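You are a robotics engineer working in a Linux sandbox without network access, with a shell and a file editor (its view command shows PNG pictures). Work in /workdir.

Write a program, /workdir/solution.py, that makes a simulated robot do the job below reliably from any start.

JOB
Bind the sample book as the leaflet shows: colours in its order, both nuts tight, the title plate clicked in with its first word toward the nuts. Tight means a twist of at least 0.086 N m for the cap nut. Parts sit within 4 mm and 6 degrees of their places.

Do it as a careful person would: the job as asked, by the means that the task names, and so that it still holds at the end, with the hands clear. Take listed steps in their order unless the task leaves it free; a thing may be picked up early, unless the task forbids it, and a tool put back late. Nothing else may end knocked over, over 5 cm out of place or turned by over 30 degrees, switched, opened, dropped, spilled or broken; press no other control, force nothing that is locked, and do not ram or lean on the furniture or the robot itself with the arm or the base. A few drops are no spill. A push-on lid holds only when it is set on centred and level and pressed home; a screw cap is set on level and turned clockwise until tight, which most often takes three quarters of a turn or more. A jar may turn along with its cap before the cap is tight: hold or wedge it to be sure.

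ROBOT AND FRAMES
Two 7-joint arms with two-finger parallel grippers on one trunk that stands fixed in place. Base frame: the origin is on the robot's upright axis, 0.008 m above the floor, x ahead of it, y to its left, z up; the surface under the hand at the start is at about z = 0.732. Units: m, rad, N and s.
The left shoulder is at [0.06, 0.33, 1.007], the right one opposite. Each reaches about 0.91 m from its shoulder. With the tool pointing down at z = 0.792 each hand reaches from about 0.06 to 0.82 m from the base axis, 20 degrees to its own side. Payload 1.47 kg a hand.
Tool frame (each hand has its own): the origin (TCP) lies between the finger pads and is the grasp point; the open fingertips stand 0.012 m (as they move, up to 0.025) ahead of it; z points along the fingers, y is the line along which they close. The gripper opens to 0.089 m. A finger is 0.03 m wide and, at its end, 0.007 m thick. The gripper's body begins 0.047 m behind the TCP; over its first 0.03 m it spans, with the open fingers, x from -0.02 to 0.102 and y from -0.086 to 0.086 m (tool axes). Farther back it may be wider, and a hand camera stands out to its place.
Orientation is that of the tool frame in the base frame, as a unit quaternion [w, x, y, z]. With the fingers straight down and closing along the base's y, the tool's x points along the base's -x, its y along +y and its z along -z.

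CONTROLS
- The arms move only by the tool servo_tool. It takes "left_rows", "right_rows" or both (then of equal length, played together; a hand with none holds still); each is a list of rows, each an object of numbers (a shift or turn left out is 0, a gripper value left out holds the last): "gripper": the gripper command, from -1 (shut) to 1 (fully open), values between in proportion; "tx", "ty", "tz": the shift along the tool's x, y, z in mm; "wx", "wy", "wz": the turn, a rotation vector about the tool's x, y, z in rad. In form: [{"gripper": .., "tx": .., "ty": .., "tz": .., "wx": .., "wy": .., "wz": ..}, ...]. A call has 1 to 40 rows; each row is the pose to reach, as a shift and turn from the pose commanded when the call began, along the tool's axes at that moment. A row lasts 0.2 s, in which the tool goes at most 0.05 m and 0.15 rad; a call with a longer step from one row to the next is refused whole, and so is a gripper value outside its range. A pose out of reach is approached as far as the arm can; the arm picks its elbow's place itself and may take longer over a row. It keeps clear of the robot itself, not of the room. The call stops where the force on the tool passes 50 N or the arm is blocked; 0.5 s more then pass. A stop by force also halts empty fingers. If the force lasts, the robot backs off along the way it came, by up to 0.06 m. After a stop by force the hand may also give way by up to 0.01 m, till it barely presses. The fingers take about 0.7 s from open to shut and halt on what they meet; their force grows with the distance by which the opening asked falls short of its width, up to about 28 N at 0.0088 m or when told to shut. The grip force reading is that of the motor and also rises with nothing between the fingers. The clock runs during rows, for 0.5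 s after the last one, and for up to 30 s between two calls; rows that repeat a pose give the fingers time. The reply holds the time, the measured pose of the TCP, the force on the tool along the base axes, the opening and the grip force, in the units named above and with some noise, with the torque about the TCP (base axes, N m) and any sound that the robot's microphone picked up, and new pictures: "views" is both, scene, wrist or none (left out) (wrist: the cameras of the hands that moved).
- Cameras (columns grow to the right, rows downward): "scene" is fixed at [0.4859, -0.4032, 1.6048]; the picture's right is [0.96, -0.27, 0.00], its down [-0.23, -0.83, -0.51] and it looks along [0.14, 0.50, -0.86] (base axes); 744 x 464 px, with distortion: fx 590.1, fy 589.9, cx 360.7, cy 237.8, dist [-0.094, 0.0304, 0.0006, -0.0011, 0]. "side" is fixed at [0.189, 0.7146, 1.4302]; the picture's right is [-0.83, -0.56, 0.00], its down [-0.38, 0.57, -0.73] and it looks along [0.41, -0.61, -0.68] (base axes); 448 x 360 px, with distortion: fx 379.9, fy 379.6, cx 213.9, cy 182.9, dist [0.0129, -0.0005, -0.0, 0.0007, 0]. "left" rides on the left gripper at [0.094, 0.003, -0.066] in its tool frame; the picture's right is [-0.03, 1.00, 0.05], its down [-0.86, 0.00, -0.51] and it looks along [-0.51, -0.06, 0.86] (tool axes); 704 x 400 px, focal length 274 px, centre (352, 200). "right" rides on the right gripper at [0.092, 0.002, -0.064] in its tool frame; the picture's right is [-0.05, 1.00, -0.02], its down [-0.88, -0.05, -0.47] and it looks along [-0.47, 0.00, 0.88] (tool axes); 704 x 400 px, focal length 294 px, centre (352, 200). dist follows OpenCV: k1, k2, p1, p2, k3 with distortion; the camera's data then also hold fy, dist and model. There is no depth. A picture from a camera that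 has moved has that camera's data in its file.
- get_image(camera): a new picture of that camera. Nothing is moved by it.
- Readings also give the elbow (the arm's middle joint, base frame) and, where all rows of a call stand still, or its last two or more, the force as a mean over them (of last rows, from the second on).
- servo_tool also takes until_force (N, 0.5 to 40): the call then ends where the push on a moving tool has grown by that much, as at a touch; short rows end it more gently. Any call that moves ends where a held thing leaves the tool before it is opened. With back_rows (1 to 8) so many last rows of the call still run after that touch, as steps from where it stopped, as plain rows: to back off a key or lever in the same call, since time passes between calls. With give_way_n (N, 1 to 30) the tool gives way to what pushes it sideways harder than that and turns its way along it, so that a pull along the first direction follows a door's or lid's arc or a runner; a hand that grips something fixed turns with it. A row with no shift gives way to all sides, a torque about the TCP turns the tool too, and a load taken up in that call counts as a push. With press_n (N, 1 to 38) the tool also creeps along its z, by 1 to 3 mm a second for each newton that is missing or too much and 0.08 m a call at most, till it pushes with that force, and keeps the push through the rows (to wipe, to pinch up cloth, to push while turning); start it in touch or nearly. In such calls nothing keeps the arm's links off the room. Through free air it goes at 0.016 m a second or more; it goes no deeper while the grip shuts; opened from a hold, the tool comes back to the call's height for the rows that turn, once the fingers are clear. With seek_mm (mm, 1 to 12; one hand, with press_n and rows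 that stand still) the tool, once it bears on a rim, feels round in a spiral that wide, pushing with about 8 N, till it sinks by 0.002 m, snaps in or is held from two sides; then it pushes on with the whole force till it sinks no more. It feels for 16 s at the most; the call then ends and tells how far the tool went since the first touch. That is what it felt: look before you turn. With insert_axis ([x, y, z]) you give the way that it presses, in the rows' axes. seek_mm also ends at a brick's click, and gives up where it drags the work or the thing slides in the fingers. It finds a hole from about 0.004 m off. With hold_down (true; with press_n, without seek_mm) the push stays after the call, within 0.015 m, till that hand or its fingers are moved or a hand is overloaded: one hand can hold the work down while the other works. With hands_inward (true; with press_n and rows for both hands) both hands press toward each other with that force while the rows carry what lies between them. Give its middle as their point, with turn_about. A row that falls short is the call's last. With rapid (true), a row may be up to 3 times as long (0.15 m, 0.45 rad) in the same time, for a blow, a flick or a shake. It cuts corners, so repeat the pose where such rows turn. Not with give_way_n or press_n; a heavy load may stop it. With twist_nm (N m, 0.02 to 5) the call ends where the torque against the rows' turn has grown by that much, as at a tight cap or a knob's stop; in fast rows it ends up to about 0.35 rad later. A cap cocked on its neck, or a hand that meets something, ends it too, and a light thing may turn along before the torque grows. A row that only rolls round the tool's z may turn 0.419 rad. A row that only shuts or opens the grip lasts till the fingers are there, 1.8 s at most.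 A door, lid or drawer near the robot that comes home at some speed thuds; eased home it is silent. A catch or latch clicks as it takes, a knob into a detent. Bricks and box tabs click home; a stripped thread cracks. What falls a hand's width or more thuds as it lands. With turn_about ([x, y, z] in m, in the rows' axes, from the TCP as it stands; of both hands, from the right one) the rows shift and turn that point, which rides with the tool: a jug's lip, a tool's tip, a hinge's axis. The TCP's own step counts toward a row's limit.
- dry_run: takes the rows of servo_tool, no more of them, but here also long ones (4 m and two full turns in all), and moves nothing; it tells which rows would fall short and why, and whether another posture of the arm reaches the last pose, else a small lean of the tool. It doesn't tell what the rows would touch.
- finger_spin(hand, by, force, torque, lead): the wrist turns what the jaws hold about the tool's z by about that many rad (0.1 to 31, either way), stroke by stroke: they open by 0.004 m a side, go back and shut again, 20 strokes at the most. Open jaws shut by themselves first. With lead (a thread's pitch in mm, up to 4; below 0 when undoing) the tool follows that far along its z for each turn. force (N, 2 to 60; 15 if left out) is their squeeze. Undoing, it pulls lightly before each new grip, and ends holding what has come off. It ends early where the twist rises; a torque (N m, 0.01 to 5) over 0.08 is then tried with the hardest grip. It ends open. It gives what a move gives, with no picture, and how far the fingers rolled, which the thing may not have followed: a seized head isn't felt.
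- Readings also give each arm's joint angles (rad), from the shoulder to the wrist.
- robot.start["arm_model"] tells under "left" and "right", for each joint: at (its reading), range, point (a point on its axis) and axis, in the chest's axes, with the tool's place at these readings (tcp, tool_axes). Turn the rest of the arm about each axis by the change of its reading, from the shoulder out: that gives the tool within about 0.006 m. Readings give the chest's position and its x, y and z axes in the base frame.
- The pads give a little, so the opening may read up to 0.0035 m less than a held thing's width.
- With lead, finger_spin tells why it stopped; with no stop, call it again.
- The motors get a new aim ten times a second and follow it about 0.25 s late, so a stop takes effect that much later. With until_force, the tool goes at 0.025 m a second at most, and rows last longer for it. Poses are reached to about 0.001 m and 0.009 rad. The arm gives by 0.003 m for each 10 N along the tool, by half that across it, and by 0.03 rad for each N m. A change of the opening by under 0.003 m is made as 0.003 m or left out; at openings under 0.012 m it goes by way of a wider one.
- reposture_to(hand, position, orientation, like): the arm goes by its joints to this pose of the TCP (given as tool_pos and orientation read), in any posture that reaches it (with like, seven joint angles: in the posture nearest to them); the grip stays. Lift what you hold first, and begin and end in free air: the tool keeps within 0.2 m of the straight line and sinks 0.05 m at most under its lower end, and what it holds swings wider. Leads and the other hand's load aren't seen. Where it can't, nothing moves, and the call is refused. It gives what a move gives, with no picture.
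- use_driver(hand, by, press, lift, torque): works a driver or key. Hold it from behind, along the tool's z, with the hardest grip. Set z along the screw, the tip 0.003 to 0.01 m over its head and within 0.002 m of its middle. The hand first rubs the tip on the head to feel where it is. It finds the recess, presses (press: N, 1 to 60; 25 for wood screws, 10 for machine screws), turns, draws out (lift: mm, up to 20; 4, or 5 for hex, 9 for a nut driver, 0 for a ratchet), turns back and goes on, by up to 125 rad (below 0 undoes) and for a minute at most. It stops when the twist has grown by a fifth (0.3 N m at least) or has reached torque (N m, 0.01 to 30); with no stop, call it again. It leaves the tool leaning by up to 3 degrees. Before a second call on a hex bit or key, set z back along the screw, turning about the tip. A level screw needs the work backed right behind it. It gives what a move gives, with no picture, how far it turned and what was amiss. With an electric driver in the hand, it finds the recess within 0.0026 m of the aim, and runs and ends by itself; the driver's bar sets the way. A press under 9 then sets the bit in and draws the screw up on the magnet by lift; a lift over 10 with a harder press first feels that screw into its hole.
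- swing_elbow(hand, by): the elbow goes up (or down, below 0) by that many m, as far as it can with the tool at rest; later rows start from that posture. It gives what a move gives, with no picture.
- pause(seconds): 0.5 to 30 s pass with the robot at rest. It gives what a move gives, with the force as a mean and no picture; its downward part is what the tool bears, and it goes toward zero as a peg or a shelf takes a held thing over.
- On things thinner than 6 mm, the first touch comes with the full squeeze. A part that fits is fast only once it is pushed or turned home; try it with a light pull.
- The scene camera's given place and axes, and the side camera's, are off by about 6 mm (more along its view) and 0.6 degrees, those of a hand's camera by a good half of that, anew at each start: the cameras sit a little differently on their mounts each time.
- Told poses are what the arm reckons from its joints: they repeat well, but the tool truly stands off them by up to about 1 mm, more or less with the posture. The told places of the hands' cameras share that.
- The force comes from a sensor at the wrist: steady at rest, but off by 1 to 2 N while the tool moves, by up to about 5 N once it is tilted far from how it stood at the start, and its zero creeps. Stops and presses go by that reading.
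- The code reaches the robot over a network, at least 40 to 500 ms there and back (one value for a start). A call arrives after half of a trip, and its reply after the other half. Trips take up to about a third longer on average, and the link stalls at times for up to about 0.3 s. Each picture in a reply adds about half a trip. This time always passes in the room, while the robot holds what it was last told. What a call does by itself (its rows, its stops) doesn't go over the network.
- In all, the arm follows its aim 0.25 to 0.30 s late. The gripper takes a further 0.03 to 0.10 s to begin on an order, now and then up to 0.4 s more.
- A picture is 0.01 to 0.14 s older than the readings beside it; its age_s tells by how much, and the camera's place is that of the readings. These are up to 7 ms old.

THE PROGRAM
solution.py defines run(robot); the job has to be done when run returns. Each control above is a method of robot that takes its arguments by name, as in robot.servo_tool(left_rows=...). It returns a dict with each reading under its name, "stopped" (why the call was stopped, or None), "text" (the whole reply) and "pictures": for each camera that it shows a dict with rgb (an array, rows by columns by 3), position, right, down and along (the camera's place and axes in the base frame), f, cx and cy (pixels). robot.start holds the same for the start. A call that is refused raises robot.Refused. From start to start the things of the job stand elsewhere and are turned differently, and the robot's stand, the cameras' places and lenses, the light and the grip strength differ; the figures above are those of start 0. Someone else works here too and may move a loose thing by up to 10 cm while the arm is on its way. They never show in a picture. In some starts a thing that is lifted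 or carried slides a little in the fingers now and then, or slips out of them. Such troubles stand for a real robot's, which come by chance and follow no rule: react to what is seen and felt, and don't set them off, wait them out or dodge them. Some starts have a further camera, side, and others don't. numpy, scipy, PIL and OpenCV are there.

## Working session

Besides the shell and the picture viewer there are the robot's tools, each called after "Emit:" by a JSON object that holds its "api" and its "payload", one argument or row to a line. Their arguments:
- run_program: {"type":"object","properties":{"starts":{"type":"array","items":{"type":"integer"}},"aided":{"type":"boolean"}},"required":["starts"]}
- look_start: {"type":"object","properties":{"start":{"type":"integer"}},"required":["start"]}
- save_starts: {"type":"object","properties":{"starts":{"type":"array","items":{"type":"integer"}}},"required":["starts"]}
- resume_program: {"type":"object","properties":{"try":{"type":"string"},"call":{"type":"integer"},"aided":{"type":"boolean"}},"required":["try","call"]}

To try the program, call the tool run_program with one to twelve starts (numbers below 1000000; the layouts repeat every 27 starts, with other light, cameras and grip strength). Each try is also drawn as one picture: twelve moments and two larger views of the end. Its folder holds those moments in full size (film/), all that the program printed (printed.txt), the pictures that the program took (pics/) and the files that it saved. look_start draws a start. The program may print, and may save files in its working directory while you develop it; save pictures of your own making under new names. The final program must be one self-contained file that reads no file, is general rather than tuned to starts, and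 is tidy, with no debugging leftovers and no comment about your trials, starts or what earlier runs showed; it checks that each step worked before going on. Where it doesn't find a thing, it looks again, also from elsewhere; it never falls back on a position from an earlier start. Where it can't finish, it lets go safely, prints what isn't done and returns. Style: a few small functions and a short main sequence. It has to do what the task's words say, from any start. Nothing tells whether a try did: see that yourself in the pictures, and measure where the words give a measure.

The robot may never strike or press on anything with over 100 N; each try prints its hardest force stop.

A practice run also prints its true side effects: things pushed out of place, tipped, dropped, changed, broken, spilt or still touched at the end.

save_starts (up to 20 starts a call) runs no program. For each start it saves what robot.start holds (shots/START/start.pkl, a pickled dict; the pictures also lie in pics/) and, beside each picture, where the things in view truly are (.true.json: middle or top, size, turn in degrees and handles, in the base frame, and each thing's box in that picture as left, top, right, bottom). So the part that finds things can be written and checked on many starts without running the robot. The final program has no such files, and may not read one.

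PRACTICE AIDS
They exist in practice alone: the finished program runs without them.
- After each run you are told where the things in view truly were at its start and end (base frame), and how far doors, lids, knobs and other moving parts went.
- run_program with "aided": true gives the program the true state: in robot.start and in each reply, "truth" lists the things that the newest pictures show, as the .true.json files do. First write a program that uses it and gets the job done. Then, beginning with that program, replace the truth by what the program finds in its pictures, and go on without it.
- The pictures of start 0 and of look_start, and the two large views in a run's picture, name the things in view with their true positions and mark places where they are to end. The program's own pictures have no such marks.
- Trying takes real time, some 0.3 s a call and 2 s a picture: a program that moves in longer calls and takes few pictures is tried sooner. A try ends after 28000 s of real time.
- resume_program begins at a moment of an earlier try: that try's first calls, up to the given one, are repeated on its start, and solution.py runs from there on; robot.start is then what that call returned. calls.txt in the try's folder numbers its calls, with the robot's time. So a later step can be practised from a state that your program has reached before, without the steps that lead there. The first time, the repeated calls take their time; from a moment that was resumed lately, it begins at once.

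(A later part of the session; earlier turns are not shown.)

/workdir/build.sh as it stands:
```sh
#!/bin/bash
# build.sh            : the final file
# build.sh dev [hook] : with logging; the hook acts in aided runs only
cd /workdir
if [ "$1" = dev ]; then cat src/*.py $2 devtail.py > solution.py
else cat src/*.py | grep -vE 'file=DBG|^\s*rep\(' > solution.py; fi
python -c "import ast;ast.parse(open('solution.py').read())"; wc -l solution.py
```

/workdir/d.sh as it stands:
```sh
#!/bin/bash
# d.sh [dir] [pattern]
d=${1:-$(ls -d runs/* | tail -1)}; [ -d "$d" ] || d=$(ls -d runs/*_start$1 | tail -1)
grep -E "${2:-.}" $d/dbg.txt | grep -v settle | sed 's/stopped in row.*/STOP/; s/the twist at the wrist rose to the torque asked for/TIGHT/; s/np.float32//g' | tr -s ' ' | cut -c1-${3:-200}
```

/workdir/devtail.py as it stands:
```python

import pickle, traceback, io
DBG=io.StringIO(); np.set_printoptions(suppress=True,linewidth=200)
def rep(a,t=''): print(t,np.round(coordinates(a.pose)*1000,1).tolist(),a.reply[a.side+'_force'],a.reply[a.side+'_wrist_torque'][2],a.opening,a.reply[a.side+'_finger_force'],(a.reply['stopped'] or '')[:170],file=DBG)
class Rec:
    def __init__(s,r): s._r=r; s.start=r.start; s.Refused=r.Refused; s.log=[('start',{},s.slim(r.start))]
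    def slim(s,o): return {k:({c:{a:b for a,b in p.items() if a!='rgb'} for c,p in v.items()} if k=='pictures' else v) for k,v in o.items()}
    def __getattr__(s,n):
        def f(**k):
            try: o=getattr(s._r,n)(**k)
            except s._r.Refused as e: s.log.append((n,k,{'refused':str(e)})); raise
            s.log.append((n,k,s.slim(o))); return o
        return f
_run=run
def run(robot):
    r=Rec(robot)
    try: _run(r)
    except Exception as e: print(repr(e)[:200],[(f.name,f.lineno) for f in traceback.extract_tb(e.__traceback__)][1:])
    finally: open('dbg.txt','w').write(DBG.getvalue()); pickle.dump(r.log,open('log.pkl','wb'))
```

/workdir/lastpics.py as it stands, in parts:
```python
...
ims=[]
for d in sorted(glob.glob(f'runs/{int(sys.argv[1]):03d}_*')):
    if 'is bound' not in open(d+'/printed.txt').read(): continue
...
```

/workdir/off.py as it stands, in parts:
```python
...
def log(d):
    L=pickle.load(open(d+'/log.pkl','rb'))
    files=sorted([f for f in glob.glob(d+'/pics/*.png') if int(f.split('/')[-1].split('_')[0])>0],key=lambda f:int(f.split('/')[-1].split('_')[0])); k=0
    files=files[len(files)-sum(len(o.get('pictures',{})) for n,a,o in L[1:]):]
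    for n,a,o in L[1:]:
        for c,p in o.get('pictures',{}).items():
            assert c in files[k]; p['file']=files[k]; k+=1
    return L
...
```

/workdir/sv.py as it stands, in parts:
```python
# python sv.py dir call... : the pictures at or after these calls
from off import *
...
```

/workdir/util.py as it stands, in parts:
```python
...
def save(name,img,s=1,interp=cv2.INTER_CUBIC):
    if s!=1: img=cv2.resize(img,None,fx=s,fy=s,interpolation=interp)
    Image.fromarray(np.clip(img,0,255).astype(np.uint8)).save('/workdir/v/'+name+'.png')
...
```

Emit:
{"api": "run_program", "payload": {
  "starts": [2,3,6],
  "aided": true
}}

```text
start 2: the program ran to its end; ended at 248 s after 132 calls; force stops 0; side effects: book spine board was pushed out of place; picture: runs/045_start2/film.png
truly, at the start (base frame, m): back cover middle [0.567, 0.151, 0.76], turned 98.0 degrees; green sample leaf middle [0.577, 0.502, 0.753], turned 89.0 degrees; spacer middle [0.668, 0.023, 0.752], turned 89.0 degrees; red sample leaf middle [0.515, 0.348, 0.753], turned 97.0 degrees; spacer middle [0.663, -0.038, 0.752], turned 96.0 degrees; blue sample leaf middle [0.75, 0.373, 0.753], turned 97.0 degrees; spacer middle [0.659, -0.088, 0.752], turned 75.0 degrees; yellow sample leaf middle [0.503, 0.498, 0.753], turned 80.0 degrees; spacer middle [0.737, -0.143, 0.752], turned -85.0 degrees; purple sample leaf middle [0.592, 0.359, 0.753], turned -83.0 degrees; spacer middle [0.756, 0.01, 0.752], turned -107.0 degrees; orange sample leaf middle [0.65, 0.509, 0.753], turned -96.0 degrees; spacer middle [0.753, -0.038, 0.752], turned -91.0 degrees; black sample leaf middle [0.729, 0.521, 0.753], turned 91.0 degrees; spacer middle [0.745, -0.084, 0.752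], turned -76.0 degrees; front cover middle [0.667, 0.365, 0.753], turned 97.0 degrees
truly, at the end (base frame, m): back cover middle [0.39, 0.031, 0.76], turned 90.0 degrees; green sample leaf middle [0.412, 0.033, 0.765], turned 97.0 degrees; spacer middle [0.582, 0.023, 0.752], turned 89.0 degrees; red sample leaf middle [0.515, 0.348, 0.753], turned 97.0 degrees; spacer middle [0.577, -0.038, 0.752], turned 96.0 degrees; blue sample leaf middle [0.75, 0.373, 0.753], turned 97.0 degrees; spacer middle [0.573, -0.088, 0.752], turned 75.0 degrees; yellow sample leaf middle [0.503, 0.498, 0.753], turned 80.0 degrees; spacer middle [0.651, -0.143, 0.752], turned -85.0 degrees; purple sample leaf middle [0.592, 0.359, 0.753], turned -83.0 degrees; spacer middle [0.669, 0.01, 0.752], turned -107.0 degrees; orange sample leaf middle [0.65, 0.509, 0.753], turned -96.0 degrees; spacer middle [0.667, -0.038, 0.752], turned -91.0 degrees; black sample leaf middle [0.729, 0.521, 0.753], turned 91.0 degrees; spacer middle [0.659, -0.084, 0.752], turned -76.0 degrees; front cover middle [0.667, 0.365, 0.753], turned 97.0 degrees
leaf 1: dropped
leaf 1: the book is not to be seen
leaf 1: the book is not to be seen
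leaf 1: the book is not to be seen
Not done: leaf 1, spacer 1, leaf 2, spacer 2, leaf 3, spacer 3

start 3: the program ran to its end; ended at 261 s after 142 calls; force stops 0; side effects: none; picture: runs/045_start3/film.png
truly, at the start (base frame, m): back cover middle [0.661, 0.093, 0.757], turned 95.0 degrees; green sample leaf middle [0.625, 0.44, 0.75], turned 90.0 degrees; spacer middle [0.7, -0.046, 0.75], turned -86.0 degrees; red sample leaf middle [0.696, 0.448, 0.75], turned 91.0 degrees; spacer middle [0.682, -0.093, 0.75], turned 64.0 degrees; blue sample leaf middle [0.561, 0.29, 0.75], turned 95.0 degrees; spacer middle [0.676, -0.143, 0.75], turned 73.0 degrees; yellow sample leaf middle [0.71, 0.298, 0.75], turned 94.0 degrees; spacer middle [0.748, -0.217, 0.75], turned 108.0 degrees; purple sample leaf middle [0.638, 0.292, 0.75], turned 101.0 degrees; spacer middle [0.782, -0.065, 0.75], turned 89.0 degrees; orange sample leaf middle [0.547, 0.438, 0.75], turned 86.0 degrees; spacer middle [0.763, -0.112, 0.75], turned 109.0 degrees; black sample leaf middle [0.781, 0.307, 0.75], turned 99.0 degrees; spacer middle [0.755, -0.163, 0.75], turned -101.0 degrees; front cover middle [0.767, 0.452, 0.751], turned -87.0 degrees
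truly, at the end (base frame, m): back cover middle [0.391, 0.033, 0.757], turned 90.0 degrees; green sample leaf middle [0.389, 0.03, 0.76], turned 92.0 degrees; spacer middle [0.626, -0.046, 0.75], turned -86.0 degrees; red sample leaf middle [0.675, 0.448, 0.75], turned 91.0 degrees; spacer middle [0.607, -0.092, 0.75], turned 64.0 degrees; blue sample leaf middle [0.54, 0.29, 0.75], turned 95.0 degrees; spacer middle [0.601, -0.142, 0.75], turned 73.0 degrees; yellow sample leaf middle [0.688, 0.298, 0.75], turned 94.0 degrees; spacer middle [0.673, -0.216, 0.75], turned 107.0 degrees; purple sample leaf middle [0.617, 0.292, 0.75], turned 101.0 degrees; spacer middle [0.708, -0.065, 0.75], turned 89.0 degrees; orange sample leaf middle [0.526, 0.438, 0.75], turned 86.0 degrees; spacer middle [0.688, -0.111, 0.75], turned 109.0 degrees; black sample leaf middle [0.76, 0.307, 0.75], turned 99.0 degrees; spacer middle [0.68, -0.163, 0.75], turned -101.0 degrees; front cover middle [0.746, 0.452, 0.751], turned -87.0 degrees
leaf 1: dropped
leaf 1: the book is not to be seen
leaf 1: the book is not to be seen
leaf 1: the book is not to be seen
Not done: leaf 1, spacer 1, leaf 2, spacer 2, leaf 3, spacer 3

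start 6: the program ran to its end; ended at 238 s after 135 calls; force stops 0; side effects: none; picture: runs/045_start6/film.png
truly, at the start (base frame, m): back cover middle [0.614, 0.067, 0.774], turned 161.0 degrees; green sample leaf middle [0.488, 0.437, 0.766], turned 105.0 degrees; spacer middle [0.648, -0.037, 0.765], turned -89.0 degrees; red sample leaf middle [0.652, 0.294, 0.766], turned 99.0 degrees; spacer middle [0.645, -0.095, 0.765], turned 112.0 degrees; blue sample leaf middle [0.723, 0.304, 0.766], turned 96.0 degrees; spacer middle [0.653, -0.15, 0.765], turned -91.0 degrees; yellow sample leaf middle [0.704, 0.465, 0.766], turned 101.0 degrees; spacer middle [0.658, -0.203, 0.765], turned 111.0 degrees; purple sample leaf middle [0.561, 0.447, 0.766], turned 101.0 degrees; spacer middle [0.728, -0.038, 0.765], turned 105.0 degrees; orange sample leaf middle [0.633, 0.454, 0.766], turned 96.0 degrees; spacer middle [0.733, -0.206, 0.765], turned -92.0 degrees; black sample leaf middle [0.507, 0.278, 0.766], turned -86.0 degrees; spacer middle [0.736, -0.147, 0.765], turned 81.0 degrees; front cover middle [0.578, 0.286, 0.767], turned -84.0 degrees
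truly, at the end (base frame, m): back cover middle [0.39, 0.035, 0.774], turned 90.0 degrees; green sample leaf middle [0.388, 0.033, 0.78], turned 91.0 degrees; spacer middle [0.618, -0.034, 0.765], turned -91.0 degrees; red sample leaf middle [0.652, 0.294, 0.766], turned 99.0 degrees; spacer middle [0.612, -0.092, 0.765], turned 109.0 degrees; blue sample leaf middle [0.723, 0.304, 0.766], turned 96.0 degrees; spacer middle [0.617, -0.147, 0.765], turned -94.0 degrees; yellow sample leaf middle [0.704, 0.465, 0.766], turned 101.0 degrees; spacer middle [0.62, -0.201, 0.765], turned 108.0 degrees; purple sample leaf middle [0.561, 0.447, 0.766], turned 101.0 degrees; spacer middle [0.698, -0.039, 0.765], turned 102.0 degrees; orange sample leaf middle [0.633, 0.454, 0.766], turned 96.0 degrees; spacer middle [0.695, -0.207, 0.765], turned -95.0 degrees; black sample leaf middle [0.507, 0.278, 0.766], turned -86.0 degrees; spacer middle [0.701, -0.148, 0.765], turned 79.0 degrees; front cover middle [0.578, 0.286, 0.767], turned -84.0 degrees
leaf 1: dropped
leaf 1: the book is not to be seen
leaf 1: the book is not to be seen
leaf 1: the book is not to be seen
Not done: leaf 1, spacer 1, leaf 2, spacer 2, leaf 3, spacer 3
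```

```bash
cd /workdir && cat sv.py; for s in 2 3 6; do ./d.sh runs/045_start$s "DROP|== leaf|book" 170 | sed -n 2,9p; done; cat > dv.py <<'E'
# python dv.py RUN : the pictures around each induced drop
from off import *
ims=[]
for d in sorted(glob.glob(f'runs/{int(sys.argv[1]):03d}_*')):
    L=log(d); D=[int(l.split()[-1]) for l in open(d+'/dbg.txt') if l.startswith('DROP')]
    for i in D[-int(sys.argv[2]) if len(sys.argv)>2 else 0:]:
        P=[(j,p) for j in range(i,len(L)) for p in L[j][2].get('pictures',{}).values()][:2]
        for j,p in P:
            im=np.array(Image.open(p['file']).convert('RGB'))[:,100:604].copy(); cv2.putText(im,d.split('start')[1]+' #%d'%j,(5,20),0,0.7,(255,0,0),2); ims.append(cv2.resize(im,None,fx=.7,fy=.7,interpolation=cv2.INTER_AREA))
save('a',tile(ims,4))
E
python dv.py 45
```

```text
# python sv.py dir call... : the pictures at or after these calls
from off import *
L=log(sys.argv[1]); ims=[]
for c in map(int,sys.argv[2:]):
    i=next(i for i in range(c,len(L)) if L[i][2].get('pictures')); im=np.array(Image.open(list(L[i][2]['pictures'].values())[0]['file']).convert('RGB'))
    cv2.putText(im,str(i),(3,14),0,0.5,(255,0,0),1); ims.append(im)
save('a',tile(ims,2))
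== leaf 1 99.9 83
 book 2 [ 390.1 -20.3 734.8 1572.1] 0.91
 book 1 [ 390.3 -20.4 734.8 1571.1] 0.9
DROP leaf 1 [0.39 0.021 0.808 1.569] [('green sam', 0.412, 0.033, 0.765, 97)] 99
== leaf 1 193.0 100
 book 2 [ 390.2 -20.3 734.8 1569.4] 0.46
!! leaf 1: the book is not to be seen 110
== leaf 1 210.8 111
== leaf 1 117.7 91
 book 2 [ 390.9 -20.2 731.4 1572.5] 0.93
 book 1 [ 391. -20.1 731.4 1570.5] 0.91
DROP leaf 3 [0.39 0.021 0.795 1.581] [('green sam', 0.389, 0.03, 0.76, 92)] 109
== leaf 1 209.2 110
 book 2 [ 390.8 -19.9 731.4 1568.8] 0.34
!! leaf 1: the book is not to be seen 120
== leaf 1 226.3 121
== leaf 1 105.1 86
 book 2 [ 389.6 -20.1 748. 1575.9] 0.93
 book 1 [ 389.6 -20.1 748. 1575.9] 0.91
DROP leaf 4 [0.389 0.025 0.824 1.579] [('green sam', 0.388, 0.033, 0.78, 91)] 102
== leaf 1 187.1 103
 book 2 [ 389.8 -20.1 748. 1576.5] 0.42
!! leaf 1: the book is not to be seen 113
== leaf 1 204.1 114
```

View /workdir/v/a.png

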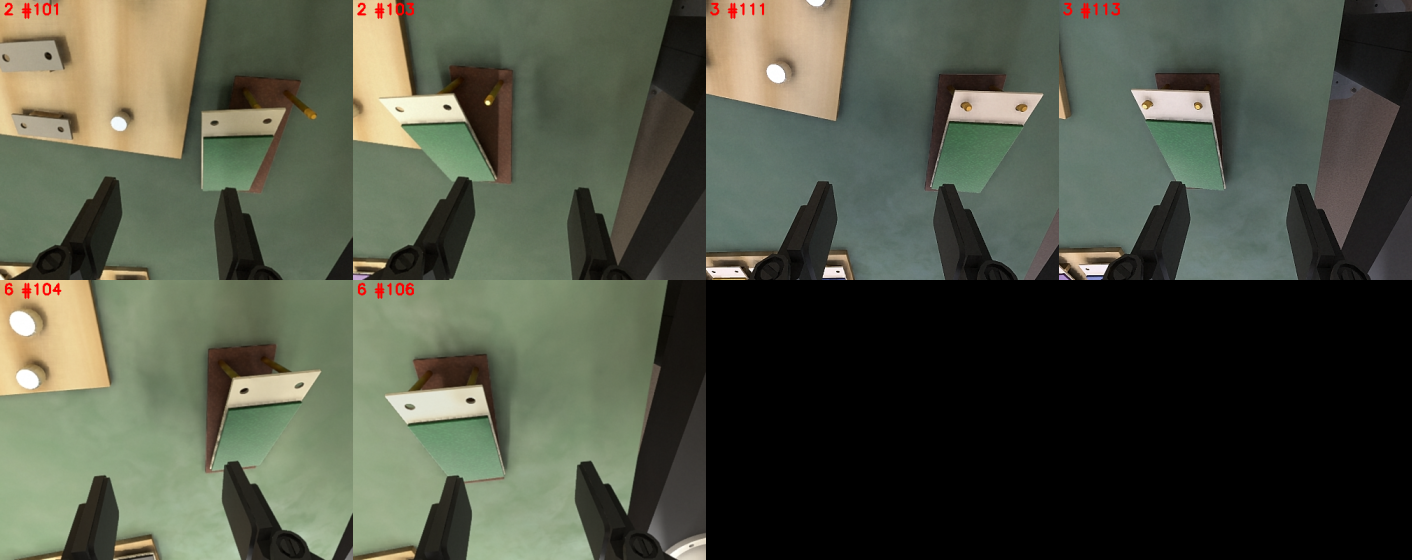

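```bash
cd /workdir && sed -i "s/^SEED=.*/SEED=0; KINDS=('spacer',); ROWS=(6,16); STEPS=14/" t5.py && ./build.sh dev t5.py
```

```text
1379 solution.py
```

Emit:
{"api": "run_program", "payload": {
  "starts": [2,3,6,8],
  "aided": true
}}

```text
start 2: the program ran to its end; ended at 534 s after 309 calls; force stops 0; side effects: book spine board was pushed out of place; book spacer was dropped, not set down; picture: runs/046_start2/film.png
truly, at the start (base frame, m): back cover middle [0.567, 0.151, 0.76], turned 98.0 degrees; green sample leaf middle [0.577, 0.502, 0.753], turned 89.0 degrees; spacer middle [0.668, 0.023, 0.752], turned 89.0 degrees; red sample leaf middle [0.515, 0.348, 0.753], turned 97.0 degrees; spacer middle [0.663, -0.038, 0.752], turned 96.0 degrees; blue sample leaf middle [0.75, 0.373, 0.753], turned 97.0 degrees; spacer middle [0.659, -0.088, 0.752], turned 75.0 degrees; yellow sample leaf middle [0.503, 0.498, 0.753], turned 80.0 degrees; spacer middle [0.737, -0.143, 0.752], turned -85.0 degrees; purple sample leaf middle [0.592, 0.359, 0.753], turned -83.0 degrees; spacer middle [0.756, 0.01, 0.752], turned -107.0 degrees; orange sample leaf middle [0.65, 0.509, 0.753], turned -96.0 degrees; spacer middle [0.753, -0.038, 0.752], turned -91.0 degrees; black sample leaf middle [0.729, 0.521, 0.753], turned 91.0 degrees; spacer middle [0.745, -0.084, 0.752], turned -76.0 degrees; front cover middle [0.667, 0.365, 0.753], turned 97.0 degrees
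truly, at the end (base frame, m): back cover middle [0.39, 0.032, 0.76], turned 90.0 degrees; green sample leaf middle [0.39, 0.031, 0.741], turned 90.0 degrees; spacer middle [0.39, -0.02, 0.746], turned 91.0 degrees; red sample leaf middle [0.39, 0.031, 0.745], turned 90.0 degrees; spacer middle [0.577, -0.038, 0.752], turned 97.0 degrees; blue sample leaf middle [0.39, 0.031, 0.752], turned 90.0 degrees; spacer middle [0.39, -0.02, 0.754], turned 90.0 degrees; yellow sample leaf middle [0.503, 0.498, 0.753], turned 80.0 degrees; spacer middle [0.652, -0.144, 0.752], turned -85.0 degrees; purple sample leaf middle [0.592, 0.359, 0.753], turned -83.0 degrees; spacer middle [0.39, -0.02, 0.749], turned -90.0 degrees; orange sample leaf middle [0.65, 0.509, 0.753], turned -96.0 degrees; spacer middle [0.391, -0.02, 0.742], turned -90.0 degrees; black sample leaf middle [0.729, 0.521, 0.753], turned 91.0 degrees; spacer middle [0.413, -0.053, 0.736], turned 91.0 degrees; front cover middle [0.667, 0.365, 0.753], turned 97.0 degrees
spacer 1: dropped
spacer 2: dropped
spacer 3: dropped
spacer 3: the book is not to be seen
spacer 3: the book is not to be seen
spacer 3: the book is not to be seen
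Not done: spacer 3, leaf 4, spacer 4, leaf 5, spacer 5

start 3: the program ran to its end; ended at 450 s after 263 calls; force stops 0; side effects: none; picture: runs/046_start3/film.png
truly, at the start (base frame, m): back cover middle [0.661, 0.093, 0.757], turned 95.0 degrees; green sample leaf middle [0.625, 0.44, 0.75], turned 90.0 degrees; spacer middle [0.7, -0.046, 0.75], turned -86.0 degrees; red sample leaf middle [0.696, 0.448, 0.75], turned 91.0 degrees; spacer middle [0.682, -0.093, 0.75], turned 64.0 degrees; blue sample leaf middle [0.561, 0.29, 0.75], turned 95.0 degrees; spacer middle [0.676, -0.143, 0.75], turned 73.0 degrees; yellow sample leaf middle [0.71, 0.298, 0.75], turned 94.0 degrees; spacer middle [0.748, -0.217, 0.75], turned 108.0 degrees; purple sample leaf middle [0.638, 0.292, 0.75], turned 101.0 degrees; spacer middle [0.782, -0.065, 0.75], turned 89.0 degrees; orange sample leaf middle [0.547, 0.438, 0.75], turned 86.0 degrees; spacer middle [0.763, -0.112, 0.75], turned 109.0 degrees; black sample leaf middle [0.781, 0.307, 0.75], turned 99.0 degrees; spacer middle [0.755, -0.163, 0.75], turned -101.0 degrees; front cover middle [0.767, 0.452, 0.751], turned -87.0 degrees
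truly, at the end (base frame, m): back cover middle [0.389, 0.034, 0.757], turned 90.0 degrees; green sample leaf middle [0.388, 0.033, 0.737], turned 91.0 degrees; spacer middle [0.621, -0.047, 0.75], turned -86.0 degrees; red sample leaf middle [0.389, 0.033, 0.744], turned 90.0 degrees; spacer middle [0.389, -0.019, 0.738], turned 91.0 degrees; blue sample leaf middle [0.541, 0.29, 0.75], turned 95.0 degrees; spacer middle [0.598, -0.137, 0.746], turned 78.0 degrees; yellow sample leaf middle [0.689, 0.298, 0.75], turned 95.0 degrees; spacer middle [0.669, -0.217, 0.75], turned 108.0 degrees; purple sample leaf middle [0.617, 0.292, 0.75], turned 101.0 degrees; spacer middle [0.703, -0.065, 0.75], turned 89.0 degrees; orange sample leaf middle [0.526, 0.438, 0.75], turned 86.0 degrees; spacer middle [0.684, -0.112, 0.75], turned 109.0 degrees; black sample leaf middle [0.76, 0.307, 0.75], turned 99.0 degrees; spacer middle [0.393, 0.006, 0.741], turned 83.0 degrees; front cover middle [0.746, 0.452, 0.751], turned -87.0 degrees
spacer 1: dropped
spacer 1: the spacer sticks on the posts
spacer 2: the book is not to be seen
spacer 2: the book is not to be seen
spacer 2: the book is not to be seen
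spacer 2: the book is not to be seen
Not done: spacer 2, leaf 3, spacer 3, leaf 4, spacer 4, leaf 5, spacer 5

start 6: the program ran to its end; ended at 786 s after 484 calls; force stops 0; side effects: book spacer was dropped, not set down; picture: runs/046_start6/film.png
truly, at the start (base frame, m): back cover middle [0.614, 0.067, 0.774], turned 161.0 degrees; green sample leaf middle [0.488, 0.437, 0.766], turned 105.0 degrees; spacer middle [0.648, -0.037, 0.765], turned -89.0 degrees; red sample leaf middle [0.652, 0.294, 0.766], turned 99.0 degrees; spacer middle [0.645, -0.095, 0.765], turned 112.0 degrees; blue sample leaf middle [0.723, 0.304, 0.766], turned 96.0 degrees; spacer middle [0.653, -0.15, 0.765], turned -91.0 degrees; yellow sample leaf middle [0.704, 0.465, 0.766], turned 101.0 degrees; spacer middle [0.658, -0.203, 0.765], turned 111.0 degrees; purple sample leaf middle [0.561, 0.447, 0.766], turned 101.0 degrees; spacer middle [0.728, -0.038, 0.765], turned 105.0 degrees; orange sample leaf middle [0.633, 0.454, 0.766], turned 96.0 degrees; spacer middle [0.733, -0.206, 0.765], turned -92.0 degrees; black sample leaf middle [0.507, 0.278, 0.766], turned -86.0 degrees; spacer middle [0.736, -0.147, 0.765], turned 81.0 degrees; front cover middle [0.578, 0.286, 0.767], turned -84.0 degrees
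truly, at the end (base frame, m): 
spacer 1: dropped
spacer 2: dropped
spacer 2: the spacer sticks on the posts
spacer 3: dropped
spacer 3: the spacer sticks on the posts
spacer 4: dropped
spacer 5: dropped
The book is bound.

start 8: the program ran to its end; ended at 401 s after 233 calls; force stops 0; side effects: book leaf board was pushed out of place; book spine board was pushed out of place; picture: runs/046_start8/film.png
truly, at the start (base frame, m): back cover middle [0.647, 0.144, 0.76], turned -49.0 degrees; green sample leaf middle [0.57, 0.317, 0.755], turned 83.0 degrees; spacer middle [0.743, -0.206, 0.753], turned -129.0 degrees; red sample leaf middle [0.649, 0.304, 0.755], turned 82.0 degrees; spacer middle [0.697, -0.026, 0.753], turned -112.0 degrees; blue sample leaf middle [0.725, 0.289, 0.755], turned 77.0 degrees; spacer middle [0.67, -0.138, 0.753], turned 52.0 degrees; yellow sample leaf middle [0.814, 0.276, 0.755], turned 85.0 degrees; spacer middle [0.66, -0.192, 0.753], turned -109.0 degrees; purple sample leaf middle [0.669, 0.461, 0.755], turned 76.0 degrees; spacer middle [0.785, -0.045, 0.753], turned 50.0 degrees; orange sample leaf middle [0.755, 0.449, 0.755], turned 78.0 degrees; spacer middle [0.687, -0.085, 0.753], turned 45.0 degrees; black sample leaf middle [0.832, 0.436, 0.755], turned 75.0 degrees; spacer middle [0.758, -0.152, 0.753], turned -70.0 degrees; front cover middle [0.588, 0.477, 0.755], turned -103.0 degrees
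truly, at the end (base frame, m): back cover middle [0.391, 0.032, 0.76], turned 90.0 degrees; green sample leaf middle [0.39, 0.031, 0.741], turned 90.0 degrees; spacer middle [0.656, -0.206, 0.753], turned -129.0 degrees; red sample leaf middle [0.39, 0.031, 0.747], turned 91.0 degrees; spacer middle [0.422, -0.04, 0.739], turned -89.0 degrees; blue sample leaf middle [0.642, 0.288, 0.755], turned 76.0 degrees; spacer middle [0.398, -0.02, 0.788], turned 92.0 degrees; yellow sample leaf middle [0.731, 0.273, 0.755], turned 84.0 degrees; spacer middle [0.573, -0.191, 0.753], turned -109.0 degrees; purple sample leaf middle [0.589, 0.46, 0.755], turned 75.0 degrees; spacer middle [0.391, -0.02, 0.743], turned 90.0 degrees; orange sample leaf middle [0.675, 0.447, 0.755], turned 77.0 degrees; spacer middle [0.6, -0.084, 0.753], turned 45.0 degrees; black sample leaf middle [0.751, 0.433, 0.755], turned 74.0 degrees; spacer middle [0.671, -0.152, 0.753], turned -70.0 degrees; front cover middle [0.508, 0.479, 0.755], turned -104.0 degrees
spacer 1: dropped
spacer 2: dropped
spacer 2: the book is not to be seen
spacer 2: the book is not to be seen
spacer 2: the book is not to be seen
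Not done: spacer 2, leaf 3, spacer 3, leaf 4, spacer 4, leaf 5, spacer 5
```

```bash
cd /workdir && for s in 2 3 6 8; do ./d.sh runs/046_start$s "DROP" 48; done; sed -i 's/\.values()\]\[:2\]/.values()][:int(sys.argv[3]) if len(sys.argv)>3 else 2]/' dv.py; python dv.py 46 0 1
```

```text
DROP spacer 2 [ 0.391 -0.021 0.809 -1.575] [('sp
DROP spacer 0 [ 0.391 -0.021 0.809 -1.568] [('sp
DROP spacer 6 [ 0.391 -0.021 0.808 -1.569] [('sp
DROP spacer 5 [ 0.389 -0.02 0.804 -1.581] [('spa
DROP spacer 2 [ 0.389 -0.018 0.824 -1.564] [('sp
DROP spacer 2 [ 0.39 -0.018 0.824 -1.563] [('spa
DROP spacer 5 [ 0.389 -0.016 0.825 -1.555] [('sp
DROP spacer 8 [ 0.46 -0.053 0.863 -1.551] [('spa
DROP spacer 0 [ 0.388 -0.012 0.831 -1.565] [('sp
DROP spacer 1 [ 0.391 -0.021 0.809 -1.567] [('sp
DROP spacer 3 [ 0.391 -0.02 0.809 -1.558] [('spa
```

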